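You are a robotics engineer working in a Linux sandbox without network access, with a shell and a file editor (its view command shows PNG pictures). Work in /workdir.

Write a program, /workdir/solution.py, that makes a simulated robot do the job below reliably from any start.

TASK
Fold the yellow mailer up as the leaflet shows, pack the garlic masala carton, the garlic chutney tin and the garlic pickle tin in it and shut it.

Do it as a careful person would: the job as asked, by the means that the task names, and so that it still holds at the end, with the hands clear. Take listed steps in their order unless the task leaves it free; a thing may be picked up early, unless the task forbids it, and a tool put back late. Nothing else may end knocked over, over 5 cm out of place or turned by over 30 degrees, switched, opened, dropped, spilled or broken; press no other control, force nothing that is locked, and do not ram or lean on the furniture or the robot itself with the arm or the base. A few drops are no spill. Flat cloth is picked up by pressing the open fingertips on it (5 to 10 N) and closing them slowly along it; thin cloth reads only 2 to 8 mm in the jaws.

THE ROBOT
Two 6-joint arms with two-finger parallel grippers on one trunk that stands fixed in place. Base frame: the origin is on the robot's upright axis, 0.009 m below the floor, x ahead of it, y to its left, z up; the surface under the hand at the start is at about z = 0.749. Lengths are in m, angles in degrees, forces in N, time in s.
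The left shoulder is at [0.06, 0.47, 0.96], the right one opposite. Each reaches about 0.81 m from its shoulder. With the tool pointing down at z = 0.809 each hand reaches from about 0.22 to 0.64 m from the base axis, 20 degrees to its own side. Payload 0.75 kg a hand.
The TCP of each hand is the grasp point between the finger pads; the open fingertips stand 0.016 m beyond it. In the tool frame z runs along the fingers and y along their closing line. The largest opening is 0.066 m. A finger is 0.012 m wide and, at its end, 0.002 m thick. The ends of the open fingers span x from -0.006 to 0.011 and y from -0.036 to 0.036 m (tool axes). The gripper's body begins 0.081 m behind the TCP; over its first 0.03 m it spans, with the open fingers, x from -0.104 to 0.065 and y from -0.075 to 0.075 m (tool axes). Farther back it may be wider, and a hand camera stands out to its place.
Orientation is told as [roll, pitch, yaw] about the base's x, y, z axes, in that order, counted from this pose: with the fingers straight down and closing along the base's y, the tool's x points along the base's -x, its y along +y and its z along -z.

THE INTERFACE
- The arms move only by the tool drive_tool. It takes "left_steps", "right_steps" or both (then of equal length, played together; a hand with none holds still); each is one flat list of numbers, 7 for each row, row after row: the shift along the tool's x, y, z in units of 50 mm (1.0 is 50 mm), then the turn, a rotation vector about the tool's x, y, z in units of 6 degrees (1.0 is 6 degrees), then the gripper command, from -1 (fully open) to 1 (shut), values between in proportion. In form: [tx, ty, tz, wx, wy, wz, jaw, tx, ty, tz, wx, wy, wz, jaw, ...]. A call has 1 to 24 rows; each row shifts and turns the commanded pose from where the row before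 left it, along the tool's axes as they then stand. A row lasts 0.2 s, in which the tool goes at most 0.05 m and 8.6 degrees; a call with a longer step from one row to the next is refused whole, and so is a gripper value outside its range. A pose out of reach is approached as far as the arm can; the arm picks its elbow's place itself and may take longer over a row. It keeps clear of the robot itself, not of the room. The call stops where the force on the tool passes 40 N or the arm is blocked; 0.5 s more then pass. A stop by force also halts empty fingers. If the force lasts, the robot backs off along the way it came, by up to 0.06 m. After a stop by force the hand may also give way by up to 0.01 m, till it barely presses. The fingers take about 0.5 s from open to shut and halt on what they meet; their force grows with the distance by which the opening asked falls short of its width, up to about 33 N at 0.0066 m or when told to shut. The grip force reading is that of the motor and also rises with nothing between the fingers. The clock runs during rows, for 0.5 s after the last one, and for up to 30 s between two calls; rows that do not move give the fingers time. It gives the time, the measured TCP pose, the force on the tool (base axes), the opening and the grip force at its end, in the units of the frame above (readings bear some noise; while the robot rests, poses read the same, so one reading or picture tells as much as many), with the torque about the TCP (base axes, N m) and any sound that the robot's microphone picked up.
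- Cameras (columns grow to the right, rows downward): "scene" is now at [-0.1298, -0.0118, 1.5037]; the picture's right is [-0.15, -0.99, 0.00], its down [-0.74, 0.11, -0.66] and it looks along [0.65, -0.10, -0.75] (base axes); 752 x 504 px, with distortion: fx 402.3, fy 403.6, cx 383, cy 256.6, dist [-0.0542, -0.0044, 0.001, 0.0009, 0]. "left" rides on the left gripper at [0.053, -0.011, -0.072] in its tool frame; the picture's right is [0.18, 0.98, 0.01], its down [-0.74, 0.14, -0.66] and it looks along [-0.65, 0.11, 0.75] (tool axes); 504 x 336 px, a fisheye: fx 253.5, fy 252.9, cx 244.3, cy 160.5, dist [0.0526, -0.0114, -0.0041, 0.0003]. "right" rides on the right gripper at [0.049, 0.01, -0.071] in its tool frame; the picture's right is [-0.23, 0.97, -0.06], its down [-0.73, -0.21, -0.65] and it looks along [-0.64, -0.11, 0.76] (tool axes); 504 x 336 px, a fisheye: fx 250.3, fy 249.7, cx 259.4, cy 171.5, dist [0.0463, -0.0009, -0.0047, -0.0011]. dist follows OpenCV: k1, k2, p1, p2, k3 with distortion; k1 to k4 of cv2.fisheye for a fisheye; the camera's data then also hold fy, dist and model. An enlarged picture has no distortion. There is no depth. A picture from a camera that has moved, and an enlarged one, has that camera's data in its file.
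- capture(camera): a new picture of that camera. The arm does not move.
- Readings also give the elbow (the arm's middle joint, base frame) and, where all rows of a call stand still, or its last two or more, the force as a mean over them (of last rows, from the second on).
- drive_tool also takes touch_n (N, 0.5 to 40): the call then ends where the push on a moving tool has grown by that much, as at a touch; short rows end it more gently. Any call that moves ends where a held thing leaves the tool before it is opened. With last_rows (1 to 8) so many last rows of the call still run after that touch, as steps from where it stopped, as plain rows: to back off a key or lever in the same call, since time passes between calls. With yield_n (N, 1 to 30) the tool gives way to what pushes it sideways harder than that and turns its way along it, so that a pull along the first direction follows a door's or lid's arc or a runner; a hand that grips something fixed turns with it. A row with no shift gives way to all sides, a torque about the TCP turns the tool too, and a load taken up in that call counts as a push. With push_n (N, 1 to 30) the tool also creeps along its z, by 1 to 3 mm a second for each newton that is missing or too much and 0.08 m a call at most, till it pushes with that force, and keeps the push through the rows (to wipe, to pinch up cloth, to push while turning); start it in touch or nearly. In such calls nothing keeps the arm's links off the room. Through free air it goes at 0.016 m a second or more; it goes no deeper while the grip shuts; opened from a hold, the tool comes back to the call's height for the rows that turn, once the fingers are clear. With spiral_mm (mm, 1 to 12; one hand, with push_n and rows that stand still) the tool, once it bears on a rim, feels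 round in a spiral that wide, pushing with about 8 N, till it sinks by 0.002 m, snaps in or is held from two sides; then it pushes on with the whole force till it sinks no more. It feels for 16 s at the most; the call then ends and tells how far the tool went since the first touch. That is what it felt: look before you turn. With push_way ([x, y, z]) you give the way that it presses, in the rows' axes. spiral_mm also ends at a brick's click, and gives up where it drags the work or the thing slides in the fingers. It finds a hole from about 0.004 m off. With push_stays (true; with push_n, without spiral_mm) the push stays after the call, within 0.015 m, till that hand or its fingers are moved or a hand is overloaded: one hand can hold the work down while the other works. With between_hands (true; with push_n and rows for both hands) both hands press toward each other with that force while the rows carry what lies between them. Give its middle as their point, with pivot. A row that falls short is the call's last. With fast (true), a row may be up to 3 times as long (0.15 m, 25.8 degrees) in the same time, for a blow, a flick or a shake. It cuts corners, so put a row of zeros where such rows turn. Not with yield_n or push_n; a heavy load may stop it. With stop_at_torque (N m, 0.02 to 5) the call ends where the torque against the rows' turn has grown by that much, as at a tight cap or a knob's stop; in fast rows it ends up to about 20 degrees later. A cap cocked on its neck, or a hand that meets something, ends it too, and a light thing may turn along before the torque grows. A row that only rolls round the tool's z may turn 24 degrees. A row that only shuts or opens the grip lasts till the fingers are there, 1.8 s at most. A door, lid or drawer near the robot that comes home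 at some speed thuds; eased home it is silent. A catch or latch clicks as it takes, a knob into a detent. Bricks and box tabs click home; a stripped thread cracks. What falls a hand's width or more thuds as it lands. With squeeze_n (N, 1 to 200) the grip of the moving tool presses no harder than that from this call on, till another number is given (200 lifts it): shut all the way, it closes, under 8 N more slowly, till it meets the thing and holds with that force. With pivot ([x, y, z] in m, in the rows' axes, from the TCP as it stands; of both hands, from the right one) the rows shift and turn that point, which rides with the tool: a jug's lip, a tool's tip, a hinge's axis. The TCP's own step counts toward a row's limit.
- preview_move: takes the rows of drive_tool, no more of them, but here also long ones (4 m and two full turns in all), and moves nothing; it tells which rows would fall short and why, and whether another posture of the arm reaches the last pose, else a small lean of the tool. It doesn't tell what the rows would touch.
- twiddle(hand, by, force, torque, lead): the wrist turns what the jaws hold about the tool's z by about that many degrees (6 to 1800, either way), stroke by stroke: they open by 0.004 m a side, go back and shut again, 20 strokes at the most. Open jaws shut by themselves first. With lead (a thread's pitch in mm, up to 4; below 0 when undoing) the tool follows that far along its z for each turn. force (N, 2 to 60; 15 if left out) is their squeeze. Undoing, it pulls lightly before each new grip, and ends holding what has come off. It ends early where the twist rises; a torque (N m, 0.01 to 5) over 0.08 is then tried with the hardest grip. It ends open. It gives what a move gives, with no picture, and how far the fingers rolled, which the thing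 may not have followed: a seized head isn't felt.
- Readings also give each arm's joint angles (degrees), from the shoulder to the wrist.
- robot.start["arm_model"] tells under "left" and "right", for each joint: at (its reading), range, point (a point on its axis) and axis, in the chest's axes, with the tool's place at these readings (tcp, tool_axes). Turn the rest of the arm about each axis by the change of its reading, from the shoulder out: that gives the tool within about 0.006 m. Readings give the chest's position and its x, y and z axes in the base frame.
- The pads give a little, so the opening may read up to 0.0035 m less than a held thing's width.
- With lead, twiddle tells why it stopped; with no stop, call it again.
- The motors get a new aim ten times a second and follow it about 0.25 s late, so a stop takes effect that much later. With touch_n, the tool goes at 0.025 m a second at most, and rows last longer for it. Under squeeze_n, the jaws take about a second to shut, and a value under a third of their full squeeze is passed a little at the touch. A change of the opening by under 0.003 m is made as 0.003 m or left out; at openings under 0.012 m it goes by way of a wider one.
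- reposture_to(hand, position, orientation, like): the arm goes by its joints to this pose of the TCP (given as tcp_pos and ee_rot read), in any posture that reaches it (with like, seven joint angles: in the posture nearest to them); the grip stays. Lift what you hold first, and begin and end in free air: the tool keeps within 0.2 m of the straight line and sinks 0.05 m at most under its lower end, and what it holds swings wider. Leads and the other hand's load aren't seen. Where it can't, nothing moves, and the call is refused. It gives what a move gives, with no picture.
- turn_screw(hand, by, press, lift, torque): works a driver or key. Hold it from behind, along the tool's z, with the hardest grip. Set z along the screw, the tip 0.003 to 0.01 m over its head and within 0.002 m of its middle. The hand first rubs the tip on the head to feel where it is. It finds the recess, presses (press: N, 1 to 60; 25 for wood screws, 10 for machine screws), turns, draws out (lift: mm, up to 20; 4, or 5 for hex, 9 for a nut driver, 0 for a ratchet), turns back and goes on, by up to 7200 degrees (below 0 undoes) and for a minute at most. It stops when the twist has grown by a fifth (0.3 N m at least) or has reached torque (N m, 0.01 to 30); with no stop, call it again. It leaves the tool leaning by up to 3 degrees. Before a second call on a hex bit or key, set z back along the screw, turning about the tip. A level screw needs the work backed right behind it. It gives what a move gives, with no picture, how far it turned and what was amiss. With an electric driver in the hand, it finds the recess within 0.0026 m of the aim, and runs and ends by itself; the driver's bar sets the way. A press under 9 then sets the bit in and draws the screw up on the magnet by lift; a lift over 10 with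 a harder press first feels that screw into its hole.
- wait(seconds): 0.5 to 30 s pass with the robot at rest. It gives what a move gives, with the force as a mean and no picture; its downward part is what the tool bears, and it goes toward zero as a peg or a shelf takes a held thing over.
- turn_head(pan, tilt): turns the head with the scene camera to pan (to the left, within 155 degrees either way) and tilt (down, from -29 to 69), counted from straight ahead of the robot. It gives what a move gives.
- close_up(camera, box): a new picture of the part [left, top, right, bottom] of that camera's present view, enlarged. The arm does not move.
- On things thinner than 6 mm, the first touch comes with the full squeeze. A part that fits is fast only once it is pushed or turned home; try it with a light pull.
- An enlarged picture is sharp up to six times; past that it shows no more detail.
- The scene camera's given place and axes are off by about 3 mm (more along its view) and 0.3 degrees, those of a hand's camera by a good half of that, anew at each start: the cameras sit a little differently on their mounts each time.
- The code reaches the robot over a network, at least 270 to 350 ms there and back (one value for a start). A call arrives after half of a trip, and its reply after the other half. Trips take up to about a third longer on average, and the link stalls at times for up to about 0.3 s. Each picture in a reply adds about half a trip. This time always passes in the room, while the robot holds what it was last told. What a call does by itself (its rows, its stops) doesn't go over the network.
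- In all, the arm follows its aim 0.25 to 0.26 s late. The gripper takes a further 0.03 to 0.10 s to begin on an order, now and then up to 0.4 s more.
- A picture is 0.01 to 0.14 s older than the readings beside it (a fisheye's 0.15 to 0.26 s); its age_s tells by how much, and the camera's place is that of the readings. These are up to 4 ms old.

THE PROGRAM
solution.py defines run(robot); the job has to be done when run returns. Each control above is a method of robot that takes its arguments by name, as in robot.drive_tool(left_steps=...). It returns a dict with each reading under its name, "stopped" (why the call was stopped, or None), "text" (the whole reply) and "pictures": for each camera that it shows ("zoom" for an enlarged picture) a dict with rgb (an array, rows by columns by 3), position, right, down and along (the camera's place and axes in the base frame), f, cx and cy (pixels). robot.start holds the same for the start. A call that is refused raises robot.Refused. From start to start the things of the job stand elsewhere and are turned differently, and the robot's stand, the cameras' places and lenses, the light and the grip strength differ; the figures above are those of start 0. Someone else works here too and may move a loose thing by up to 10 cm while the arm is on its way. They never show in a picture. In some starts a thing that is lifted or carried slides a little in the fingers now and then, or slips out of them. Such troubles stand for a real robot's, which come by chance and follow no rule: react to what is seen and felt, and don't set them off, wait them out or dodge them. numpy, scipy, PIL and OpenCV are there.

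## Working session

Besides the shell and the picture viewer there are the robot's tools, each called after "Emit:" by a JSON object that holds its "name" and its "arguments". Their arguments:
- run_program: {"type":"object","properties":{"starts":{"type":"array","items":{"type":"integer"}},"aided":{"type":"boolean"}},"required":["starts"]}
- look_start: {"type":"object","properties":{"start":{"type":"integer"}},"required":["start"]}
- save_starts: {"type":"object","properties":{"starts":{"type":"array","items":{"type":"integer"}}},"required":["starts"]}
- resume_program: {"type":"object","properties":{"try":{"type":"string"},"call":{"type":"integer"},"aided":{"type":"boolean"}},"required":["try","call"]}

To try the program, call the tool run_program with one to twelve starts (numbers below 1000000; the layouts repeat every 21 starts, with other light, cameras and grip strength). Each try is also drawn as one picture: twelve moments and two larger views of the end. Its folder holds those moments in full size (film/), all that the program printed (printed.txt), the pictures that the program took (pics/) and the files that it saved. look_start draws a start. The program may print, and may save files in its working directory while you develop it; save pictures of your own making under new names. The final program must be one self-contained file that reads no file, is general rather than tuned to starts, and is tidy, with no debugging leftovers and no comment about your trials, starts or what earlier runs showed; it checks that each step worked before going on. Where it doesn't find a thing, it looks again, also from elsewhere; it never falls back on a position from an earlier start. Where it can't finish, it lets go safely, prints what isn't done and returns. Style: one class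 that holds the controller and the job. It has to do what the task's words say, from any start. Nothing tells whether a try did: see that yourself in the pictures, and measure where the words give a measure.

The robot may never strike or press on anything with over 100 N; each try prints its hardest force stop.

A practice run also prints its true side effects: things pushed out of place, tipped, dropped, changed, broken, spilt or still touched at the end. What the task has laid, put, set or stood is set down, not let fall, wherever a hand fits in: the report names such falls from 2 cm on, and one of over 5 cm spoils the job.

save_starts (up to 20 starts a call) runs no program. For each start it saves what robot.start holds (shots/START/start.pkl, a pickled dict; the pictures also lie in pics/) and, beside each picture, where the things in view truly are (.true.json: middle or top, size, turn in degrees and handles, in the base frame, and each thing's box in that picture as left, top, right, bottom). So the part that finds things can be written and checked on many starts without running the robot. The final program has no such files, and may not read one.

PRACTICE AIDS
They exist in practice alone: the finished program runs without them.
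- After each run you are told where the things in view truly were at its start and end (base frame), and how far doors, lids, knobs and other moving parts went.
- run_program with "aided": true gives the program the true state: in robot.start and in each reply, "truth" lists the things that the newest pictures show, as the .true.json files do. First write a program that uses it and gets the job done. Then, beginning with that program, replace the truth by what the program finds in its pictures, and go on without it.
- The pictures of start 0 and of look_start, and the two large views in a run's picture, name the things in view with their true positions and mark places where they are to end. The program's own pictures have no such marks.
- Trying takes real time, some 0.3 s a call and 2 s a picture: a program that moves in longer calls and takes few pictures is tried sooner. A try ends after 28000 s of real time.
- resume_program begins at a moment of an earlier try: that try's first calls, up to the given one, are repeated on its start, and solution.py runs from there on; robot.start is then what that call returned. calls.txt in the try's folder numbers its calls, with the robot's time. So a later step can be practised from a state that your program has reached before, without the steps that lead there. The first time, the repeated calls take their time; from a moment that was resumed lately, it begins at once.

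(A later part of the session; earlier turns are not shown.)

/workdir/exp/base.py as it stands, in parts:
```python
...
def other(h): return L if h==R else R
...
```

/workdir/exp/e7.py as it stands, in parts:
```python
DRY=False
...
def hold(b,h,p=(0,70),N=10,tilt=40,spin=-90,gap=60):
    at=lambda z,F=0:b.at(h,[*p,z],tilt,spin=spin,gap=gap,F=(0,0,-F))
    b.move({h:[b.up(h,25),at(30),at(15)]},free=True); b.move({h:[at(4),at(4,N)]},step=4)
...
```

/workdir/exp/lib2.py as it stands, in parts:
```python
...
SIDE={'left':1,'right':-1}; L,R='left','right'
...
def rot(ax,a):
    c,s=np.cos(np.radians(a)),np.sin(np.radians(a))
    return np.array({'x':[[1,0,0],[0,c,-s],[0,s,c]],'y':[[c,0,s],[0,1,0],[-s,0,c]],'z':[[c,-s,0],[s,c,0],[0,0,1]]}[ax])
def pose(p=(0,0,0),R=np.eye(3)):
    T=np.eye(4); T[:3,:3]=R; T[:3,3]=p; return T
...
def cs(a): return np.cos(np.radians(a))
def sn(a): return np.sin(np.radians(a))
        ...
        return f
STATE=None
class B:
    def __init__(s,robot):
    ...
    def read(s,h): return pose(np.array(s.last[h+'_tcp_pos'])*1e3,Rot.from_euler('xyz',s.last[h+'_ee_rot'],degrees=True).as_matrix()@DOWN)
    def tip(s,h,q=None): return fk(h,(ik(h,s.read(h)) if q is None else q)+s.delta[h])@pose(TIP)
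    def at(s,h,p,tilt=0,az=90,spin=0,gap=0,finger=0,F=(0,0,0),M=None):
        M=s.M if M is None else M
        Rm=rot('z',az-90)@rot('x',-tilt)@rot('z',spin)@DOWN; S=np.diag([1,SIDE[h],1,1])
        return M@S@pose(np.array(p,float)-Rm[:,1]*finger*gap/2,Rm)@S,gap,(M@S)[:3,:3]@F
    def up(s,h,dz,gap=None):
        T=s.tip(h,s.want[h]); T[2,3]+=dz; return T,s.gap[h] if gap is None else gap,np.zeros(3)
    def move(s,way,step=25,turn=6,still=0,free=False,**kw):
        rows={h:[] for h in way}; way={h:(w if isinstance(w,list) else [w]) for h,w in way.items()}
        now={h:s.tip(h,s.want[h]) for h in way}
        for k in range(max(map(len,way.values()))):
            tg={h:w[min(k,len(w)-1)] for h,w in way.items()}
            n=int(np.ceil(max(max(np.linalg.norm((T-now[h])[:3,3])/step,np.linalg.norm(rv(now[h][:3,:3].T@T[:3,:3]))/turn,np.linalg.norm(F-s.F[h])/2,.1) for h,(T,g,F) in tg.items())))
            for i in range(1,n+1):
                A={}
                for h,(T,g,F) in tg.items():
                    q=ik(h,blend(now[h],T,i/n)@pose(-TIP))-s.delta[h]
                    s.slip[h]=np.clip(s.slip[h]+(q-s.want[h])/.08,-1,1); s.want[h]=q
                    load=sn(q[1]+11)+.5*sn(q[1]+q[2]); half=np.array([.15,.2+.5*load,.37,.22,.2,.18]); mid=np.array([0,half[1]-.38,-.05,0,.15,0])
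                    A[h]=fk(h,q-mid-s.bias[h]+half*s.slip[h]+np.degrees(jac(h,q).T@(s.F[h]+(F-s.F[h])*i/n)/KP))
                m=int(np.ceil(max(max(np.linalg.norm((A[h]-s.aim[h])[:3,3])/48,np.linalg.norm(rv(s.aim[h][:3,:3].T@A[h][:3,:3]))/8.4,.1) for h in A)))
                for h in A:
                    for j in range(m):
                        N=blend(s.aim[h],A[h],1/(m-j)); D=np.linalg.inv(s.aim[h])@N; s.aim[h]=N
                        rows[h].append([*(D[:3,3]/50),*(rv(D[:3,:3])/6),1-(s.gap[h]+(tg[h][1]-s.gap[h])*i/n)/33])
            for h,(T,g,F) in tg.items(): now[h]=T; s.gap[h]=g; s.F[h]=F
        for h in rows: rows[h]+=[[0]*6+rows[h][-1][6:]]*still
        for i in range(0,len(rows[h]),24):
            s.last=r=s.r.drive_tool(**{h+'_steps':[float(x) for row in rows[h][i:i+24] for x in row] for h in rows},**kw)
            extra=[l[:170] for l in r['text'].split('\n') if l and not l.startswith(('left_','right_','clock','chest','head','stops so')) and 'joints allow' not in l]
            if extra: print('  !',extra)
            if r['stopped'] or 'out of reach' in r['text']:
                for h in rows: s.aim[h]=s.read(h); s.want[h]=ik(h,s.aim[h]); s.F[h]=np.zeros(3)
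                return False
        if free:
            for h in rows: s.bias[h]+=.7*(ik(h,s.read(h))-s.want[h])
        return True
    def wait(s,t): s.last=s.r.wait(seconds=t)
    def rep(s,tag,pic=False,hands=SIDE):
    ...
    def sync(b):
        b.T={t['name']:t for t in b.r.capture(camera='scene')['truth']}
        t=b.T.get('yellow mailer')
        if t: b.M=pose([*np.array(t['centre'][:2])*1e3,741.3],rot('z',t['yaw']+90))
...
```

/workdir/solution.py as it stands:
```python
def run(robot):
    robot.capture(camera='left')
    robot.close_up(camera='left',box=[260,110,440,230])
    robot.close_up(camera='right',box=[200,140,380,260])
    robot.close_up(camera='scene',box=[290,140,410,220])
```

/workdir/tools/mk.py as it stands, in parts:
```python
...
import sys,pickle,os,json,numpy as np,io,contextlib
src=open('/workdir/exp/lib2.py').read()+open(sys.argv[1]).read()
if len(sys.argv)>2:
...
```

View /workdir/v/a.png

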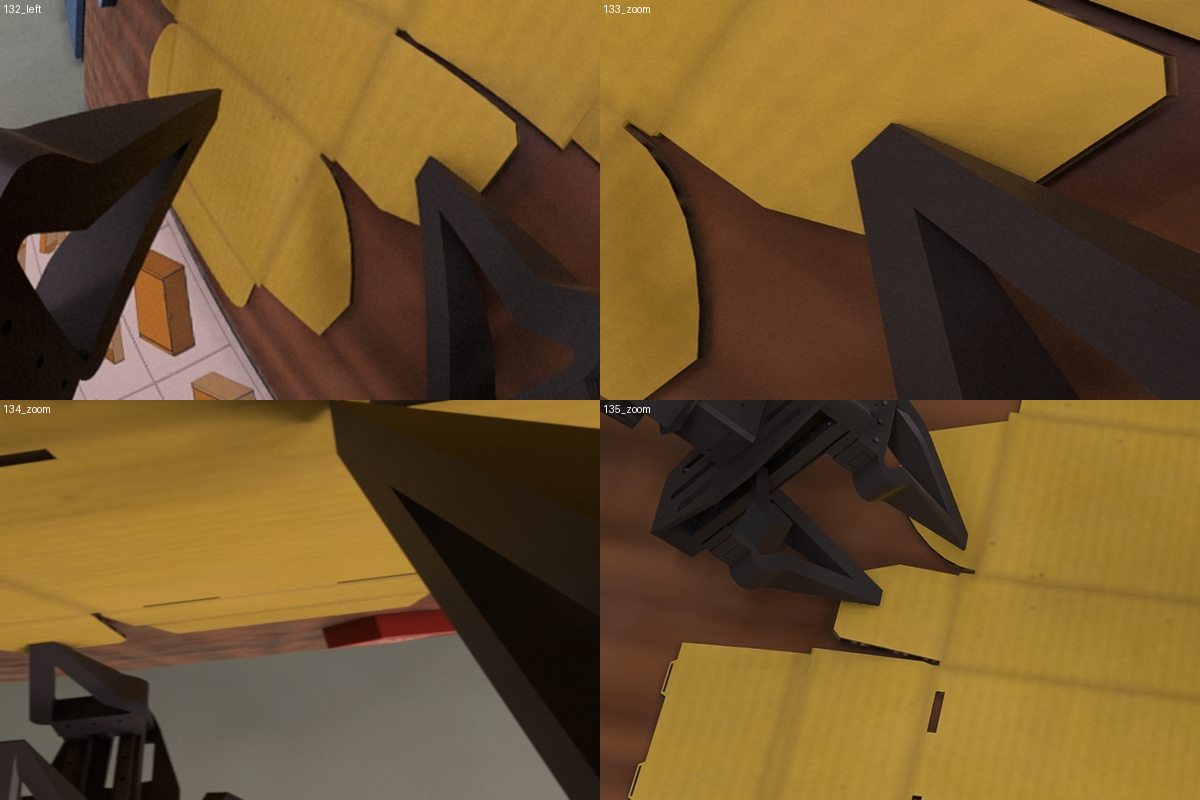

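```bash
cd /workdir
cat >> exp/base.py <<'E'
def loc(b,h): return ((np.linalg.inv(b.M)@b.tip(h))[:3,3]-(np.linalg.inv(b.M)@b.tip(h,b.want[h]))[:3,3])*[1,SIDE[h],1]
def W(b,h): return f"w{b.last[h+'_gripper_width']*1e3:.1f} f{b.last[h+'_grasp_force']}"
def touch(b,h,at,z):
    b.move({h:at(z+4)},free=True); b.move({h:at(z+1)},free=True); was=z+1+loc(b,h)[2]
    for z in np.arange(z-1,z-14,-1.5):
        b.move({h:at(z)}); now=z+loc(b,h)[2]
        if (was-now<.6 and now-z>1.2) or DRY: break
        was=now
    return now
def A(b,n): return ([t['now'] for t in b.last['truth'] if t['name']=='yellow mailer '+n]+[np.nan])[0]
E
cat exp/base.py > exp/e7.py && cat >> exp/e7.py <<'E'
def lift(b,h,name,tilt,spin,gap,off,N):
    y=228+off
    at=lambda y,z,F=(0,0,0):b.at(h,[0,y,z],tilt,spin=spin,gap=gap,finger=1,F=F)
    b.move({h:[b.up(h,10),at(y+5,20)]},turn=8,free=True)
    z0=touch(b,h,lambda z:at(y+5,z),3)
    edge=lambda:round(130*sn(A(b,'right outer wall'))+67*sn(A(b,'right wall top'))+60*sn(A(b,'right inner wall')),1)
    o=f'{name} t{tilt} N{N} z0 {z0:.1f} e{edge()}'
    b.move({h:[at(y,z0-1.5,(0,-N,0))]},step=2)
    for dz in(1,3,6,10,14):
        b.move({h:at(y,z0+dz,(0,-N,0))},step=1 if dz<4 else 4); e=loc(b,h); o+=f' |{dz+e[2]:.1f} y{e[1]:.0f} E{edge()}'
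        if dz>3 and edge()<2: break
    print(o); b.move({h:at(y+10,15)})
def lifts(b):
    hold(b,L,N=12); b.rep('',1)
    for t,N in((12,1),(12,2),(30,1),(55,1.5),(55,3)): lift(b,R,'inner',t,0,66,0,N)
    for t in(0,15,25,40): lift(b,R,'outer',t,0,0,2,2)
    for t in(0,6,12): lift(b,R,'-x',t,-90,0,5.5,2)
    for t in(0,6,12): lift(b,R,'+x',t,90,0,5.5,2)
    b.rep('',1)
STEPS=[prep,lifts]
E
python tools/mk.py exp/e7.py 018_start3 prep | grep -i warn
```

```text
   WARN {'right roll margin': -3}
```

Emit:
{"name": "resume_program", "arguments": {"try": "018_start3", "call": 27, "aided": true}}

```text
start 3: the program ran to its end; ended at 335 s after 238 calls; force stops 0; side effects: parcel is still touched; picture: runs/023_start3/film.png
truly, at the start (base frame, m): yellow mailer middle [0.341, 0.027, 0.741], turned -94.0 degrees; garlic masala carton middle [0.335, 0.349, 0.75], turned -116.0 degrees; yellow mailer inside top [0.345, 0.027, 0.743], turned -94.0 degrees; garlic chutney tin middle [0.393, -0.288, 0.749], turned -113.0 degrees; garlic pickle tin middle [0.505, -0.345, 0.751], turned 167.0 degrees; yellow mailer left outer wall middle [0.35, 0.157, 0.741], turned to 0.0 degrees (shut 90.0, open 0.0); yellow mailer left wall top middle [0.353, 0.192, 0.741], turned to 0.0 degrees (shut 90.0, open 0.0); yellow mailer left front ear middle [0.258, 0.156, 0.741], turned to -0.0 degrees (shut 90.0, open 0.0); yellow mailer right inner wall middle [0.328, -0.171, 0.741], turned to 0.0 degrees (shut 90.0, open 0.0); yellow mailer right wall top middle [0.33, -0.137, 0.741], turned to 0.0 degrees (shut 90.0, open 0.0); yellow mailer front wall middle [0.249, 0.034, 0.741], turned to 0.0 degrees (shut 90.0, open 0.0); yellow mailer left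 back ear middle [0.441, 0.143, 0.741], turned to 0.0 degrees (shut 90.0, open 0.0); yellow mailer right outer wall middle [0.332, -0.102, 0.741], turned to 0.0 degrees (shut 90.0, open 0.0); yellow mailer left inner wall middle [0.355, 0.226, 0.741], turned to 0.0 degrees (shut 90.0, open 0.0); yellow mailer back wall middle [0.434, 0.021, 0.741], turned to -0.0 degrees (shut 90.0, open 0.0); yellow mailer right front ear middle [0.241, -0.089, 0.741], turned to -0.0 degrees (shut 90.0, open 0.0)
truly, at the end (base frame, m): yellow mailer middle [0.376, 0.003, 0.741], turned -92.0 degrees; garlic masala carton middle [0.335, 0.349, 0.75], turned -116.0 degrees; yellow mailer inside top [0.38, 0.003, 0.743], turned -92.0 degrees; garlic chutney tin middle [0.399, -0.447, 0.749], turned -112.0 degrees; garlic pickle tin middle [0.505, -0.345, 0.751], turned 167.0 degrees; yellow mailer left outer wall middle [0.38, 0.133, 0.741], turned to 0.0 degrees (shut 90.0, open 0.0); yellow mailer right inner wall middle [0.369, -0.196, 0.743], turned to 0.7 degrees (shut 90.0, open 0.0); yellow mailer right wall top middle [0.37, -0.161, 0.742], turned to 0.7 degrees (shut 90.0, open 0.0); yellow mailer left wall top middle [0.381, 0.168, 0.741], turned to -0.0 degrees (shut 90.0, open 0.0); yellow mailer left back ear middle [0.472, 0.123, 0.741], turned to 0.0 degrees (shut 90.0, open 0.0); yellow mailer left front ear middle [0.288, 0.129, 0.741], turned to 0.0 degrees (shut 90.0, open 0.0); yellow mailer right outer wall middle [0.371, -0.127, 0.742], turned to 0.3 degrees (shut 90.0, open 0.0); yellow mailer left inner wall middle [0.382, 0.202, 0.741], turned to -0.0 degrees (shut 90.0, open 0.0); yellow mailer front wall middle [0.283, 0.007, 0.741], turned to 0.0 degrees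 (shut 90.0, open 0.0); yellow mailer back wall middle [0.469, 0.0, 0.741], turned to 0.0 degrees (shut 90.0, open 0.0); yellow mailer right front ear middle [0.28, -0.116, 0.741], turned to 0.0 degrees (shut 90.0, open 0.0)
truly, parts that move: yellow mailer left outer wall turns from 90 (shut) to 0 (open) degrees: 0 at the start, 0 to 0 on the way, 0 at the end; yellow mailer left wall top turns from 90 (shut) to 0 (open) degrees: 0 at the start, 0 to 0 on the way, -0 at the end; yellow mailer left front ear turns from 90 (shut) to 0 (open) degrees: -0 at the start, -0 to -0 on the way, 0 at the end; yellow mailer right inner wall turns from 90 (shut) to 0 (open) degrees: 0 at the start, 0 to 3 on the way, 0.7 at the end; yellow mailer right wall top turns from 90 (shut) to 0 (open) degrees: 0 at the start, 0 to 3.3 on the way, 0.7 at the end; yellow mailer front wall turns from 90 (shut) to 0 (open) degrees: 0 at the start, 0 to 0 on the way, 0 at the end; yellow mailer left back ear turns from 90 (shut) to 0 (open) degrees: 0 at the start, 0 to 0 on the way, 0 at the end; yellow mailer right outer wall turns from 90 (shut) to 0 (open) degrees: 0 at the start, 0 to 6.1 on the way, 0.3 at the end
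reach, approached as far as the arm can: row 1 (row 1: joint 6 at its end (1 is at the shoulder); short by 0.012 m and 4.0 degrees)']
  ! ['right hand out of reach, approached as far as the arm can: row 2 (row 2: joint 6 at its end (1 is at the shoulder); short by 0.007 m and 7.0 degrees)']
  ! ['right hand out of reach, approached as far as the arm can: row 1 (row 1: joint 6 at its end (1 is at the shoulder); short by 0.007 m and 5.0 degrees)']
  ! ['right hand out of reach, approached as far as the arm can: row 1 (row 1: joint 6 at its end (1 is at the shoulder); short by 0.008 m and 4.0 degrees)']
  ! ['right hand out of reach, approached as far as the arm can: row 1 (row 1: joint 6 at its end (1 is at the shoulder); short by 0.01 m and 4.0 degrees)']
  ! ['right hand out of reach, approached as far as the arm can: row 1 (row 1: joint 6 at its end (1 is at the shoulder); short by 0.01 m and 4.0 degrees)']
  ! ['right hand out of reach, approached as far as the arm can: row 1 (row 1: joint 6 at its end (1 is at the shoulder); short by 0.01 m and 4.0 degrees)']
  ! ['right hand out of reach, approached as far as the arm can: row 1 (row 1: joint 6 at its end (1 is at the shoulder); short by 0.01 m and 4.0 degrees)']
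  ! ['right hand out of reach, approached as far as the arm can: row 1 (row 1: joint 6 at its end (1 is at the shoulder); short by 0.009 m and 4.0 degrees)']
  ! ['right hand out of reach, approached as far as the arm can: row 1 (row 1: joint 6 at its end (1 is at the shoulder); short by 0.007 m and 4.0 degrees)']
  ! ['right hand out of reach, approached as far as the arm can: row 1 (row 1: joint 6 at its end (1 is at the shoulder); short by 0.005 m and 4.0 degrees)']
  ! ['right hand out of reach, approached as far as the arm can: row 1 (row 1: joint 6 at its end (1 is at the shoulder); short by 0.008 m and 5.0 degrees)']
  ! ['right hand out of reach, approached as far as the arm can: row 1 (row 1: joint 6 at its end (1 is at the shoulder); short by 0.007 m and 5.0 degrees)']
  ! ['right hand out of reach, approached as far as the arm can: row 1 (row 1: joint 6 at its end (1 is at the shoulder); short by 0.004 m and 3.0 degrees)']
+x t12 N2 z0 -10.0 e1.9 |8.2 y-3 E2.2 |8.5 y-3 E2.5 |8.8 y-4 E2.5 |9.4 y-3 E3.6 |12.4 y-3 E6.3
  ! ['right hand out of reach, approached as far as the arm can: row 1 (row 1: joint 6 at its end (1 is at the shoulder); short by 0.01 m and 1.0 degrees)']
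#265 le[2.5 1.9 1.9] re[ 0. -0. 0.] M[3 1 0] y-2
MARK lifts 265
```

```bash
cd /workdir && grep -v '^  !' runs/023_start3/printed.txt
```

```text
#30 le[1.3 0.9 1.7] re[ 0.7 1.8 -1.2] M[1 0 0] y-3
inner t12 N1 z0 -3.1 e0.0 |1.4 y-2 E0.5 |1.9 y-2 E1.1 |4.3 y-2 E3.1 |8.4 y-2 E7.4 |13.6 y-3 E12.0
inner t12 N2 z0 -3.0 e2.4 |1.3 y-2 E2.5 |2.0 y-2 E3.5 |5.5 y-2 E6.6 |9.5 y-2 E10.9 |13.7 y-3 E14.9
inner t30 N1 z0 0.3 e2.2 |1.9 y-2 E3.1 |5.4 y-7 E2.8 |7.4 y-7 E2.8 |11.9 y-7 E2.8 |15.8 y-7 E2.8
inner t55 N1.5 z0 -1.8 e2.8 |0.5 y-2 E3.3 |2.6 y-3 E5.5 |5.2 y-3 E8.3 |9.6 y-3 E12.5 |14.5 y-3 E16.9
inner t55 N3 z0 -1.5 e2.2 |2.2 y-7 E7.6 |3.1 y-6 E8.4 |6.1 y-6 E11.4 |10.4 y-7 E16.0 |14.8 y-7 E19.6
outer t0 N2 z0 -3.7 e2.0 |1.4 y-1 E2.0 |1.5 y-1 E2.0 |3.3 y-1 E3.7 |8.4 y-2 E8.6 |13.2 y-2 E13.2
outer t15 N2 z0 -3.2 e2.1 |1.2 y-2 E2.1 |2.1 y-2 E3.0 |5.2 y-3 E5.7 |9.0 y-3 E9.6 |13.8 y-3 E14.5
outer t25 N2 z0 -2.2 e2.1 |0.6 y-3 E2.3 |2.7 y-3 E4.4 |5.3 y-3 E7.1 |9.1 y-6 E3.1 |14.3 y-6 E3.1
outer t40 N2 z0 -2.0 e3.1 |1.7 y-3 E5.5 |2.7 y-3 E6.6 |5.3 y-3 E8.9 |9.6 y-4 E13.2 |14.1 y-4 E17.8
-x t0 N2 z0 -3.5 e2.0 |1.1 y-2 E2.4 |1.3 y-2 E2.7 |4.5 y-2 E5.7 |8.1 y-3 E9.4 |11.7 y-3 E12.9
-x t6 N2 z0 -2.6 e2.3 |1.4 y-2 E3.9 |3.4 y-3 E6.1 |5.9 y-3 E8.4 |10.3 y-3 E12.8 |14.5 y-4 E16.9
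-x t12 N2 z0 -1.9 e1.7 |0.9 y-3 E1.7 |1.1 y-3 E1.7 |5.7 y-7 E1.7
+x t0 N2 z0 -10.0 e1.7 |1.0 y-0 E1.7 |3.0 y-0 E1.5 |6.0 y-0 E1.5
+x t6 N2 z0 -10.0 e1.5 |1.0 y-0 E0.9 |3.0 y-0 E0.9 |6.0 y-0 E0.9
+x t12 N2 z0 -10.0 e1.9 |8.2 y-3 E2.2 |8.5 y-3 E2.5 |8.8 y-4 E2.5 |9.4 y-3 E3.6 |12.4 y-3 E6.3
#265 le[2.5 1.9 1.9] re[ 0. -0. 0.] M[3 1 0] y-2
MARK lifts 265
```

```bash
cd /workdir
sed -i "s/if extra: print('  !',extra)/if extra and s.__dict__.get('said',-9)<s.r.n-3: print('  !',extra)\n            if extra: s.said=s.r.n/" exp/lib2.py
cat >> exp/base.py <<'E'
def hold(b,h,p=(0,70),N=7,tilt=40,spin=-90,gap=50,az=90,via=[]):
    at=lambda z,F=0:b.at(h,[*p,z],tilt,az,spin=spin,gap=gap,F=(0,0,-F))
    b.move({h:[b.up(h,25)]+via+[at(30)]},free=True); z0=touch(b,h,at,8); b.move({h:at(z0,N)})
def edge_lift(b,h,x,y,r,top=40,N=1.8):
    at=lambda y,z,F=(0,0,0),t=4:b.at(h,[x,y+5.5,z],t,spin=-90,F=F)
    b.move({h:[at(y+5,40),at(y+5,20)]},free=True)
    z0=touch(b,h,lambda z:at(y+4,z),3)
    b.move({h:[at(y,z0-1.5,(0,-N,0)),at(y,z0+3,(0,-N,0))]},step=1); b.rep(f'push z0 {z0:.1f}',0,[h])
    b.move({h:[at(y-r+r*cs(a),r*sn(a)+z0,(0,-N*cs(a),-N*sn(a))) for a in np.linspace(0,top,6)[1:]]},step=10); b.rep(' up',0,[h])
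    b.move({h:at(y+10,r*sn(top)+5)},step=10); b.rep(' off',0,[])
E
cat exp/base.py > exp/e7.py && cat >> exp/e7.py <<'E'
def wallpt(b,h,sx,a,r=48,y=82,tilt=50,az=90): return b.at(h,[sx*(61.5+r*cs(a)+4*sn(a)),y,r*sn(a)-4*cs(a)],tilt,az,-90)
def raise_wall(b,h,sx,top):
    edge_lift(b,h,sx*90,151,56)
    at=lambda y,z,t=52,x=100:b.at(h,[sx*x,y,z],t,spin=-90)
    b.move({h:[at(165,30),at(165,10)]},free=True); b.move({h:[at(150,8),at(125,8)]},step=8); b.rep('in',1,[h])
    b.move({h:[at(112,10,x=105),at(105,16,x=107)]},step=5); b.rep('in2',1,[h])
    b.move({h:[at(95,16,x=107),at(82,16,x=107)]},step=5); b.rep('in3',1,[h])
    b.move({h:[wallpt(b,h,sx,a) for a in np.linspace(30,top,5)]},step=8); b.wait(2); b.rep('top',1,[h])
    b.move({h:[wallpt(b,h,sx,a) for a in np.linspace(top,20,4)]+[at(170,12,x=110)]},step=12); b.rep('out',1,[])
def walls(b):
    hold(b,L,(0,30),gap=40)
    raise_wall(b,R,1,75); raise_wall(b,R,-1,80)
STEPS=[prep,walls]
E
python tools/mk.py exp/e7.py 018_start3 prep | grep -i warn
```

```text
push z0 2.0 |  up |  off |    WARN {'right table': 12}
   WARN {'right table': 10}
in |    WARN {'right table': 10}
in2 | in3 | top | out | push z0 2.0 |  up |  off |    WARN {'right j5': 17, 'right deck': 4, 'right roll margin': 1}
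   WARN {'right roll margin': 1, 'right table': 10, 'right deck': 7}
in |    WARN {'right roll margin': 5, 'right deck': 5}
in2 |    WARN {'right roll margin': 8, 'right deck': 3}
in3 |    WARN {'right deck': 8}
top |    WARN {'right deck': -4, 'right roll margin': -1}
```

Emit:
{"name": "resume_program", "arguments": {"try": "018_start3", "call": 27, "aided": true}}

```text
start 3: the program ran to its end; ended at 124 s after 50 calls; force stops 0; side effects: parcel is still touched; picture: runs/024_start3/film.png
truly, at the start (base frame, m): yellow mailer middle [0.341, 0.027, 0.741], turned -94.0 degrees; garlic masala carton middle [0.335, 0.349, 0.75], turned -116.0 degrees; yellow mailer inside top [0.345, 0.027, 0.743], turned -94.0 degrees; garlic chutney tin middle [0.393, -0.288, 0.749], turned -113.0 degrees; garlic pickle tin middle [0.505, -0.345, 0.751], turned 167.0 degrees; yellow mailer left outer wall middle [0.35, 0.157, 0.741], turned to 0.0 degrees (shut 90.0, open 0.0); yellow mailer left wall top middle [0.353, 0.192, 0.741], turned to 0.0 degrees (shut 90.0, open 0.0); yellow mailer left front ear middle [0.258, 0.156, 0.741], turned to -0.0 degrees (shut 90.0, open 0.0); yellow mailer right inner wall middle [0.328, -0.171, 0.741], turned to 0.0 degrees (shut 90.0, open 0.0); yellow mailer right wall top middle [0.33, -0.137, 0.741], turned to 0.0 degrees (shut 90.0, open 0.0); yellow mailer front wall middle [0.249, 0.034, 0.741], turned to 0.0 degrees (shut 90.0, open 0.0); yellow mailer left back ear middle [0.441, 0.143, 0.741], turned to 0.0 degrees (shut 90.0, open 0.0); yellow mailer right outer wall middle [0.332, -0.102, 0.741], turned to 0.0 degrees (shut 90.0, open 0.0); yellow mailer left inner wall middle [0.355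, 0.226, 0.741], turned to 0.0 degrees (shut 90.0, open 0.0); yellow mailer back wall middle [0.434, 0.021, 0.741], turned to -0.0 degrees (shut 90.0, open 0.0); yellow mailer right front ear middle [0.241, -0.089, 0.741], turned to -0.0 degrees (shut 90.0, open 0.0)
truly, at the end (base frame, m): yellow mailer middle [0.372, 0.005, 0.741], turned -93.0 degrees; garlic masala carton middle [0.335, 0.349, 0.75], turned -116.0 degrees; yellow mailer inside top [0.376, 0.005, 0.743], turned -93.0 degrees; garlic chutney tin middle [0.399, -0.447, 0.749], turned -112.0 degrees; garlic pickle tin middle [0.505, -0.345, 0.751], turned 167.0 degrees; yellow mailer right front ear middle [0.274, -0.113, 0.741], turned to 0.0 degrees (shut 90.0, open 0.0); yellow mailer left outer wall middle [0.378, 0.135, 0.741], turned to 0.0 degrees (shut 90.0, open 0.0); yellow mailer front wall middle [0.279, 0.01, 0.741], turned to 0.0 degrees (shut 90.0, open 0.0); yellow mailer back wall middle [0.465, 0.001, 0.741], turned to -0.0 degrees (shut 90.0, open 0.0); yellow mailer right outer wall middle [0.365, -0.125, 0.741], turned to -0.0 degrees (shut 90.0, open 0.0); yellow mailer right wall top middle [0.364, -0.159, 0.741], turned to 0.0 degrees (shut 90.0, open 0.0); yellow mailer right inner wall middle [0.362, -0.194, 0.741], turned to -0.0 degrees (shut 90.0, open 0.0); yellow mailer left front ear middle [0.286, 0.132, 0.741], turned to 0.0 degrees (shut 90.0, open 0.0); yellow mailer left back ear middle [0.469, 0.123, 0.741], turned to 0.0 degrees (shut 90.0, open 0.0); yellow mailer left wall top middle [0.38, 0.17, 0.741], turned to 0.0 degrees (shut 90.0, open 0.0); yellow mailer left inner wall middle [0.381, 0.204, 0.741], turned to -0.0 degrees (shut 90.0, open 0.0)
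truly, parts that move: yellow mailer left outer wall turns from 90 (shut) to 0 (open) degrees: 0 at the start, 0 to 0 on the way, 0 at the end; yellow mailer left wall top turns from 90 (shut) to 0 (open) degrees: 0 at the start, 0 to 0 on the way, 0 at the end; yellow mailer left front ear turns from 90 (shut) to 0 (open) degrees: -0 at the start, -0 to -0 on the way, 0 at the end; yellow mailer right inner wall turns from 90 (shut) to 0 (open) degrees: 0 at the start, 0 to 0 on the way, -0 at the end; yellow mailer right wall top turns from 90 (shut) to 0 (open) degrees: 0 at the start, 0 to 0 on the way, 0 at the end; yellow mailer front wall turns from 90 (shut) to 0 (open) degrees: 0 at the start, 0 to 0 on the way, 0 at the end; yellow mailer left back ear turns from 90 (shut) to 0 (open) degrees: 0 at the start, 0 to 0 on the way, 0 at the end; yellow mailer right outer wall turns from 90 (shut) to 0 (open) degrees: 0 at the start, 0 to 0 on the way, -0 at the end
push z0 4.0 #40 re[ -5.5 -11.3 1.2] M[-1 3 0] y-3
up #41 re[-6.6 -7.7 -1.4] M[-1 3 0] y-3
off #42 M[-1 3 0] y-3
in #45 re[-0.9 -0.5 -0.6] M[-1 3 0] y-3
in2 #47 re[-0.1 -0.1 -1. ] M[-1 3 0] y-3
in3 #49 re[-0.6 -0.5 -0.7] M[-1 3 0] y-3
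top #52 re[ 0.5 0.9 -2.3] M[-1 3 0] y-3
out #54 M[-1 3 0] y-3
push z0 -2.5 #63 re[ 0.1 -4. 0.7] M[-1 3 0] y-3
up #64 re[-2. -0.5 -1.6] M[-1 3 0] y-3
off #65 M[-1 3 0] y-3
in #68 re[0.1 0.3 0.2] M[-1 3 0] y-3
in2 #70 re[ 0.4 1.4 -1.3] M[-1 3 0] y-3
in3 #72 re[ 1.8 0.9 -0.5] M[-1 3 0] y-3
top #75 re[ 0.3 2.2 -3. ] M[-1 3 0] y-3
  ! ["right hand out of reach, approached as far as the arm can: row 11 (row 11: the arm would meet the robot's body; short by 0.008 m and 0.0 degrees)"]
out #77 M[-1 3 0] y-3
MARK walls 77
```

```bash
cd /workdir
python - <<'E'
s=open('exp/lib2.py').read()
s=s.replace("return M@S@pose(np.array(p,float)","return pose(OFF[h])@M@S@pose(np.array(p,float)").replace("STATE=None","STATE=None\nOFF={R:[0,2,-1.8],L:[0,0,1.0]}")
open('exp/lib2.py','w').write(s)
s=open('exp/base.py').read()
s=s.replace("z0=touch(b,h,at,8); b.move({h:at(z0,N)})","z0=1.5+(5.5 if spin else 2)*sn(tilt); b.move({h:at(z0+6)},free=True); b.move({h:[at(z0),at(z0,N)]},step=3); b.sync()")
s=s.replace("z0=touch(b,h,lambda z:at(y+4,z),3)","b.move({h:at(y+4,5)},free=True); b.move({h:at(y+4,-3.5)},step=3); z0=-3.5+loc(b,h)[2]").replace("top=40,N=1.8","top=40,N=1.8")
open('exp/base.py','w').write(s)
e=open('exp/e7.py').read(); e=e[e.index('def wallpt'):]
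e=e.replace("at=lambda y,z,t=52,x=100:b.at(h,[sx*x,y,z],t,spin=-90)","az=90 if sx>0 else 78\n    at=lambda y,z,t=48,x=100:b.at(h,[sx*x,y,z],t,az,spin=-90)").replace("tilt=50,az=90): return b.at(h,[sx*(61.5+r*cs(a)+4*sn(a)),y,r*sn(a)-4*cs(a)],tilt,az,-90)","tilt=48): return b.at(h,[sx*(61.5+r*cs(a)+4*sn(a)),y,r*sn(a)-4*cs(a)],tilt,90 if sx>0 else min(78+a/5,95),-90)")
open('exp/e8.py','w').write(e)
m=open('tools/mk.py').read().replace("+open(sys.argv[1]).read()","+open('/workdir/exp/base.py').read()+open(sys.argv[1]).read()"); open('tools/mk.py','w').write(m)
E
python tools/mk.py exp/e8.py 018_start3 prep | grep -i warn
```

```text
push z0 -3.5 |  up |  off | in | in2 | in3 | top | out | push z0 -3.5 |  up |  off | in | in2 | in3 |    WARN {'right deck': 14}
top |    WARN {'right deck': 10}
```

Emit:
{"name": "resume_program", "arguments": {"try": "018_start3", "call": 27, "aided": true}}

```text
start 3: the program ran to its end; ended at 115 s after 40 calls; force stops 0; side effects: parcel is still touched; picture: runs/025_start3/film.png
truly, at the start (base frame, m): yellow mailer middle [0.341, 0.027, 0.741], turned -94.0 degrees; garlic masala carton middle [0.335, 0.349, 0.75], turned -116.0 degrees; yellow mailer inside top [0.345, 0.027, 0.743], turned -94.0 degrees; garlic chutney tin middle [0.393, -0.288, 0.749], turned -113.0 degrees; garlic pickle tin middle [0.505, -0.345, 0.751], turned 167.0 degrees; yellow mailer left outer wall middle [0.35, 0.157, 0.741], turned to 0.0 degrees (shut 90.0, open 0.0); yellow mailer left wall top middle [0.353, 0.192, 0.741], turned to 0.0 degrees (shut 90.0, open 0.0); yellow mailer left front ear middle [0.258, 0.156, 0.741], turned to -0.0 degrees (shut 90.0, open 0.0); yellow mailer right inner wall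 middle [0.328, -0.171, 0.741], turned to 0.0 degrees (shut 90.0, open 0.0); yellow mailer right wall top middle [0.33, -0.137, 0.741], turned to 0.0 degrees (shut 90.0, open 0.0); yellow mailer front wall middle [0.249, 0.034, 0.741], turned to 0.0 degrees (shut 90.0, open 0.0); yellow mailer left back ear middle [0.441, 0.143, 0.741], turned to 0.0 degrees (shut 90.0, open 0.0); yellow mailer right outer wall middle [0.332, -0.102, 0.741], turned to 0.0 degrees (shut 90.0, open 0.0); yellow mailer left inner wall middle [0.355, 0.226, 0.741], turned to 0.0 degrees (shut 90.0, open 0.0); yellow mailer back wall middle [0.434, 0.021, 0.741], turned to -0.0 degrees (shut 90.0, open 0.0); yellow mailer right front ear middle [0.241, -0.089, 0.741], turned to -0.0 degrees (shut 90.0, open 0.0)
truly, at the end (base frame, m): yellow mailer middle [0.374, 0.002, 0.741], turned -93.0 degrees; garlic masala carton middle [0.335, 0.349, 0.75], turned -116.0 degrees; yellow mailer inside top [0.378, 0.002, 0.743], turned -93.0 degrees; garlic chutney tin middle [0.399, -0.447, 0.749], turned -112.0 degrees; garlic pickle tin middle [0.505, -0.345, 0.751], turned 167.0 degrees; yellow mailer right front ear middle [0.276, -0.116, 0.741], turned to 0.0 degrees (shut 90.0, open 0.0); yellow mailer left outer wall middle [0.379, 0.132, 0.741], turned to 0.0 degrees (shut 90.0, open 0.0); yellow mailer front wall middle [0.281, 0.006, 0.741], turned to 0.0 degrees (shut 90.0, open 0.0); yellow mailer back wall middle [0.467, -0.002, 0.741], turned to -0.0 degrees (shut 90.0, open 0.0); yellow mailer right inner wall middle [0.365, -0.197, 0.741], turned to -0.0 degrees (shut 90.0, open 0.0); yellow mailer right wall top middle [0.366, -0.162, 0.741], turned to 0.0 degrees (shut 90.0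, open 0.0); yellow mailer right outer wall middle [0.368, -0.128, 0.741], turned to 0.0 degrees (shut 90.0, open 0.0); yellow mailer left front ear middle [0.287, 0.129, 0.741], turned to 0.0 degrees (shut 90.0, open 0.0); yellow mailer left back ear middle [0.471, 0.12, 0.741], turned to 0.0 degrees (shut 90.0, open 0.0); yellow mailer left wall top middle [0.381, 0.167, 0.741], turned to -0.0 degrees (shut 90.0, open 0.0); yellow mailer left inner wall middle [0.382, 0.201, 0.741], turned to -0.0 degrees (shut 90.0, open 0.0)
truly, parts that move: yellow mailer left outer wall turns from 90 (shut) to 0 (open) degrees: 0 at the start, 0 to 0 on the way, 0 at the end; yellow mailer left wall top turns from 90 (shut) to 0 (open) degrees: 0 at the start, 0 to 0 on the way, -0 at the end; yellow mailer left front ear turns from 90 (shut) to 0 (open) degrees: -0 at the start, -0 to -0 on the way, 0 at the end; yellow mailer right inner wall turns from 90 (shut) to 0 (open) degrees: 0 at the start, 0 to 0 on the way, -0 at the end; yellow mailer right wall top turns from 90 (shut) to 0 (open) degrees: 0 at the start, 0 to 0 on the way, 0 at the end; yellow mailer front wall turns from 90 (shut) to 0 (open) degrees: 0 at the start, 0 to 0 on the way, 0 at the end; yellow mailer left back ear turns from 90 (shut) to 0 (open) degrees: 0 at the start, 0 to 0 on the way, 0 at the end; yellow mailer right outer wall turns from 90 (shut) to 0 (open) degrees: 0 at the start, 0 to 0 on the way, 0 at the end
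push z0 -0.2 #35 re[ 0.3 0.3 -1.4] M[0 0 0] y-2 rbe1
up #36 re[-4.6 -6.3 -1.9] M[0 0 0] y-2 rbe1
off #37 M[0 0 0] y-2 rbe1
in #40 re[ 0.1 -0.4 -0.6] M[0 0 0] y-2
in2 #42 re[ 1.4 1.4 -1.2] M[0 0 0] y-2
in3 #44 re[-0.4 -0.1 -2.3] M[0 0 0] y-2
top #47 re[ 0.4 1.3 -2.9] M[0 0 0] y-2
out #49 M[0 0 0] y-2
push z0 -0.6 #53 re[ 3.5 -1.2 -1.3] M[0 0 0] y-3
up #54 re[ 0.1 -0.9 -2.6] M[0 0 0] y-3
off #55 M[0 0 0] y-3
in #58 re[ 3.1 0.1 -0.8] M[1 0 0] y-3
in2 #60 re[ 2.1 2.2 -3.1] M[1 0 0] y-3
in3 #62 re[ 2.1 1.8 -3.1] M[1 0 0] y-3
top #65 re[ 1.9 3.1 -3.5] M[1 0 0] y-3
out #67 M[1 0 0] y-3
MARK walls 67
```

```bash
cd /workdir && cat > exp/e7.py <<'E'
def lift(b,h,pn,x,y,r,tilt,spin,gap,off,N,step=3,top=30):
    y=y+off
    at=lambda y,z,F=(0,0,0):b.at(h,[x,y,z],tilt,spin=spin,gap=gap,finger=1,F=F)
    b.move({h:[b.up(h,10),at(y+5,20)]},turn=8,free=True); b.move({h:at(y+4,5)},free=True); b.move({h:at(y+4,-3.5)},step=3); z0=-3.5+loc(b,h)[2]
    edge=lambda:round(r*sn(A(b,pn)),1)
    o=f'{pn} t{tilt} s{spin} g{gap} N{N} z0 {z0:.1f} e{edge()}'
    b.move({h:[at(y,z0-1.5,(0,-N,0))]},step=2)
    for dz in(2,4,7,11,16,22,28,35):
        if dz>top: break
        b.move({h:at(y-r+np.sqrt(r*r-dz*dz),z0+dz,(0,-N,0))},step=1 if dz<5 else step); e=loc(b,h); o+=f' |{dz+e[2]:.1f} {e[0]:.0f},{e[1]:.0f} E{edge()}'
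        if dz>5 and edge()<3: break
    b.move({h:at(y+10,max(15,dz))}); print(o,'->',edge())
def lifts(b):
    hold(b,L,(0,30),gap=40)
    for x,pn in((90,'right back ear'),(-90,'right front ear')):
        for a in((4,-90,0,5.5,1.8),(12,0,66,0,1.8),(15,0,0,2,1.8),(0,0,0,2,3),(0,-90,0,5.5,3)): lift(b,R,pn,x,151,56,*a,top=11)
        lift(b,R,pn,x,151,56,10,0,0,2,2.5,top=40)
    lift(b,R,'right inner wall',0,228,127,10,0,0,2,2,top=40); b.rep('',1)
STEPS=[prep,lifts]
E
python tools/mk.py exp/e7.py 018_start3 prep | grep -i warn
```

```text
(no output)
```

Emit:
{"name": "resume_program", "arguments": {"try": "018_start3", "call": 27, "aided": true}}

```text
start 3: the program ran to its end; ended at 236 s after 126 calls; force stops 0; side effects: parcel is still touched; picture: runs/026_start3/film.png
truly, at the start (base frame, m): yellow mailer middle [0.341, 0.027, 0.741], turned -94.0 degrees; garlic masala carton middle [0.335, 0.349, 0.75], turned -116.0 degrees; yellow mailer inside top [0.345, 0.027, 0.743], turned -94.0 degrees; garlic chutney tin middle [0.393, -0.288, 0.749], turned -113.0 degrees; garlic pickle tin middle [0.505, -0.345, 0.751], turned 167.0 degrees; yellow mailer left outer wall middle [0.35, 0.157, 0.741], turned to 0.0 degrees (shut 90.0, open 0.0); yellow mailer left wall top middle [0.353, 0.192, 0.741], turned to 0.0 degrees (shut 90.0, open 0.0); yellow mailer left front ear middle [0.258, 0.156, 0.741], turned to -0.0 degrees (shut 90.0, open 0.0); yellow mailer right inner wall middle [0.328, -0.171, 0.741], turned to 0.0 degrees (shut 90.0, open 0.0); yellow mailer right wall top middle [0.33, -0.137, 0.741], turned to 0.0 degrees (shut 90.0, open 0.0); yellow mailer front wall middle [0.249, 0.034, 0.741], turned to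 0.0 degrees (shut 90.0, open 0.0); yellow mailer left back ear middle [0.441, 0.143, 0.741], turned to 0.0 degrees (shut 90.0, open 0.0); yellow mailer right outer wall middle [0.332, -0.102, 0.741], turned to 0.0 degrees (shut 90.0, open 0.0); yellow mailer left inner wall middle [0.355, 0.226, 0.741], turned to 0.0 degrees (shut 90.0, open 0.0); yellow mailer back wall middle [0.434, 0.021, 0.741], turned to -0.0 degrees (shut 90.0, open 0.0); yellow mailer right front ear middle [0.241, -0.089, 0.741], turned to -0.0 degrees (shut 90.0, open 0.0)
truly, at the end (base frame, m): yellow mailer middle [0.376, 0.005, 0.741], turned -91.0 degrees; garlic masala carton middle [0.335, 0.349, 0.75], turned -116.0 degrees; yellow mailer inside top [0.38, 0.005, 0.743], turned -91.0 degrees; garlic chutney tin middle [0.399, -0.447, 0.749], turned -112.0 degrees; garlic pickle tin middle [0.505, -0.345, 0.751], turned 167.0 degrees; yellow mailer right inner wall middle [0.374, -0.194, 0.743], turned to 1.0 degrees (shut 90.0, open 0.0); yellow mailer right wall top middle [0.374, -0.159, 0.742], turned to 1.2 degrees (shut 90.0, open 0.0); yellow mailer left outer wall middle [0.378, 0.135, 0.741], turned to 0.0 degrees (shut 90.0, open 0.0); yellow mailer front wall middle [0.283, 0.006, 0.741], turned to 0.0 degrees (shut 90.0, open 0.0); yellow mailer back wall middle [0.469, 0.004, 0.741], turned to 0.0 degrees (shut 90.0, open 0.0); yellow mailer right outer wall middle [0.375, -0.125, 0.742], turned to 0.2 degrees (shut 90.0, open 0.0); yellow mailer left front ear middle [0.286, 0.129, 0.741], turned to 0.0 degrees (shut 90.0, open 0.0); yellow mailer left back ear middle [0.469, 0.127, 0.741], turned to 0.0 degrees (shut 90.0, open 0.0); yellow mailer left wall top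 middle [0.378, 0.17, 0.741], turned to -0.0 degrees (shut 90.0, open 0.0); yellow mailer right front ear middle [0.283, -0.115, 0.749], turned to 15.3 degrees (shut 90.0, open 0.0); yellow mailer right back ear middle [0.467, -0.117, 0.748], turned to 14.5 degrees (shut 90.0, open 0.0)
truly, parts that move: yellow mailer left outer wall turns from 90 (shut) to 0 (open) degrees: 0 at the start, 0 to 0 on the way, 0 at the end; yellow mailer left wall top turns from 90 (shut) to 0 (open) degrees: 0 at the start, 0 to 0 on the way, -0 at the end; yellow mailer left front ear turns from 90 (shut) to 0 (open) degrees: -0 at the start, -0 to -0 on the way, 0 at the end; yellow mailer right inner wall turns from 90 (shut) to 0 (open) degrees: 0 at the start, 0 to 1 on the way, 1 at the end; yellow mailer right wall top turns from 90 (shut) to 0 (open) degrees: 0 at the start, 0 to 1.2 on the way, 1.2 at the end; yellow mailer front wall turns from 90 (shut) to 0 (open) degrees: 0 at the start, 0 to 0 on the way, 0 at the end; yellow mailer left back ear turns from 90 (shut) to 0 (open) degrees: 0 at the start, 0 to 0 on the way, 0 at the end; yellow mailer right outer wall turns from 90 (shut) to 0 (open) degrees: 0 at the start, 0 to 2.3 on the way, 0.2 at the end
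right back ear t4 s-90 g0 N1.8 z0 0.5 e-0.0 |1.9 -6,-12 E-0.0 |5.4 -5,-13 E-0.0 |7.6 -6,-12 E-0.0 -> -0.0
right back ear t12 s0 g66 N1.8 z0 -1.5 e0.0 |0.9 1,1 E0.9 |1.3 1,1 E1.4 |5.7 3,0 E5.5 |10.5 4,-0 E9.6 -> 0.0
right back ear t15 s0 g0 N1.8 z0 -0.5 e0.0 |1.6 1,-2 E2.5 |3.9 0,-2 E4.3 |6.6 1,-1 E6.9 |9.7 0,-2 E10.2 -> 0.0
right back ear t0 s0 g0 N3 z0 -1.2 e0.0 |2.4 3,-3 E3.1 |3.5 3,-3 E4.1 |7.2 3,-3 E7.5 |11.9 4,-3 E12.2 -> 0.0
right back ear t0 s-90 g0 N3 z0 -1.9 e0.0 |0.1 -1,-4 E0.1 |3.9 0,-4 E3.8 |7.3 0,-4 E6.6 |12.7 -12,-20 E0.3 -> 0.3
right back ear t10 s0 g0 N2.5 z0 -1.7 e0.3 |0.9 -2,-4 E1.0 |3.0 -1,-5 E3.0 |5.8 -1,-4 E5.9 |9.8 -1,-4 E9.6 |15.4 -1,-4 E15.0 |21.3 -1,-4 E20.8 |28.2 -2,-4 E27.2 |35.8 -2,-4 E35.0 -> 14.0
right front ear t4 s-90 g0 N1.8 z0 -0.6 e0.0 |1.3 0,-2 E0.5 |4.6 1,-3 E0.8 |7.3 1,-3 E0.8 -> 0.8
right front ear t12 s0 g66 N1.8 z0 -0.6 e0.8 |1.3 1,-2 E0.8 |2.1 1,-2 E1.4 |5.4 1,-2 E4.6 |8.8 1,-1 E7.8 -> -0.0
right front ear t15 s0 g0 N1.8 z0 -0.8 e-0.0 |1.9 -4,-3 E1.6 |3.3 -4,-3 E2.9 |5.6 -3,-2 E5.1 |11.6 -2,-4 E0.2 -> 0.2
right front ear t0 s0 g0 N3 z0 -1.2 e0.2 |0.8 -0,-2 E0.4 |2.9 -0,-2 E2.2 |5.6 -0,-2 E5.1 |8.9 -1,-2 E7.7 -> -0.0
right front ear t0 s-90 g0 N3 z0 -0.9 e-0.0 |0.8 -2,-3 E0.7 |2.6 -2,-3 E2.6 |7.2 -3,-5 E1.0 -> 1.0
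right front ear t10 s0 g0 N2.5 z0 -1.0 e1.0 |1.7 -0,-3 E2.1 |4.0 -0,-3 E4.1 |7.2 -0,-3 E7.0 |12.1 0,-3 E11.8 |16.0 -0,-3 E15.6 |22.4 0,-3 E21.9 |27.8 0,-2 E27.0 |35.5 -0,-3 E35.8 -> 14.8
right inner wall t10 s0 g0 N2 z0 -1.1 e-0.0 |1.6 -0,-4 E0.0 |4.0 -1,-4 E0.4 |7.4 -1,-4 E2.0 -> 2.2
#153 le[ 2.4 1.2 -0.5] re[-0.5 0.2 0.3] M[3 3 0] y-1 rbe14 rfe15 riw1 rwt1
MARK lifts 153
```

```bash
cd /workdir
python - <<'E'
s=open('exp/base.py').read()
s=s[:s.index('def edge_lift')]+'''def edge_lift(b,h,x,y,r,top=45,N=2.7):
    at=lambda y,z,F=(0,0,0),t=7:b.at(h,[x,y+2,z],t,F=F)
    b.move({h:[at(y+5,40),at(y+5,20)]},free=True); b.move({h:at(y+4,5)},free=True); b.move({h:at(y+4,-3.5)},step=3); z0=-3.5+loc(b,h)[2]
    F=(0,-N,0)
    b.move({h:[at(y,z0-1.5,F),at(y,z0+4,F)]},step=1); b.rep(f'push z0 {z0:.1f}',0,[h])
    b.move({h:[at(y-r+r*cs(a),r*sn(a)+z0,F) for a in np.linspace(0,top,6)[1:]]},step=3); b.rep(' up',0,[h])
    b.move({h:at(y+10,r*sn(top))},step=10); b.rep(' off',0,[])
'''
open('exp/base.py','w').write(s)
E
cat > exp/e8.py <<'E'
def wallpt(b,h,sx,a,y=82,g=None,n=-2,r=45):
    f=lambda *v:np.interp(a,(0,20,50,90,140),v)
    M=b.M@pose([sx*61.5,0,1],rot('y',-sx*a))
    psi=f(0,5,20,35,38) if sx>0 else f(0,0,25,50,50)
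    return b.at(h,[sx*r,y,n],f(57,62,72,86,90),90-sx*psi,gap=f(66,66,40,20,20) if g is None else g,finger=1,M=M)
def raise_wall(b,h,sx):
    o=other(h); hold(b,o,(0,30),gap=40)
    edge_lift(b,h,sx*90,151,56)
    P=lambda *a,**k:wallpt(b,h,sx,*a,**k)
    b.move({h:[P(0,165,n=35,r=35),P(0,160,n=4,r=35)]},free=True); b.move({h:P(0,108,n=3,r=40)},step=8); b.rep('in',1,[h])
    b.move({h:P(18,105)},step=4); b.rep('in2',1,[h])
    b.move({h:P(20,80)},step=5); b.rep('in3',1,[h])
    b.move({h:[P(35,80),P(50,80),P(70,80)]},step=8); b.rep('70',1,[h])
    b.move({h:P(70,80,0,0)},still=3,squeeze_n=200); b.move({o:[b.up(o,10),b.at(o,[0,200,60],40,spin=-90)]}); b.rep('pinch '+W(b,h),1,[h])
    b.move({h:[P(a,80,0,0) for a in(90,105,120,138)]},step=8); b.rep('138',1,[h]); b.wait(10)
    b.move({h:[P(a,80,0,0) for a in(120,105,85)]},step=8); b.move({h:P(85,80,40,-20)},still=2); b.rep('open',1,[h])
    b.move({h:P(85,180,40,-20,60)}); b.rep('out',1,[]); b.sync()
def back(b): raise_wall(b,R,1)
def front(b): raise_wall(b,R,-1)
STEPS=[prep,front,back]
E
python tools/mk.py exp/e8.py 018_start3 prep
```

```text
resume 018_start3 call 27
push z0 -3.5 |  up |  off | in |    WARN {'right table': 9}
in2 |    WARN {'right table': 8}
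in3 |    WARN {'right table': 9}
70 | pinch w0.0 f0 |    WARN {'right table': 8}
138 | open | out | MARK front
push z0 -3.5 |  up |  off | in | in2 |    WARN {'right table': 10}
in3 | 70 | pinch w0.0 f0 |    WARN {'right roll margin': -4, 'right table': -7}
138 |    WARN {'right roll margin': -4}
open | out | MARK back
time 115
```

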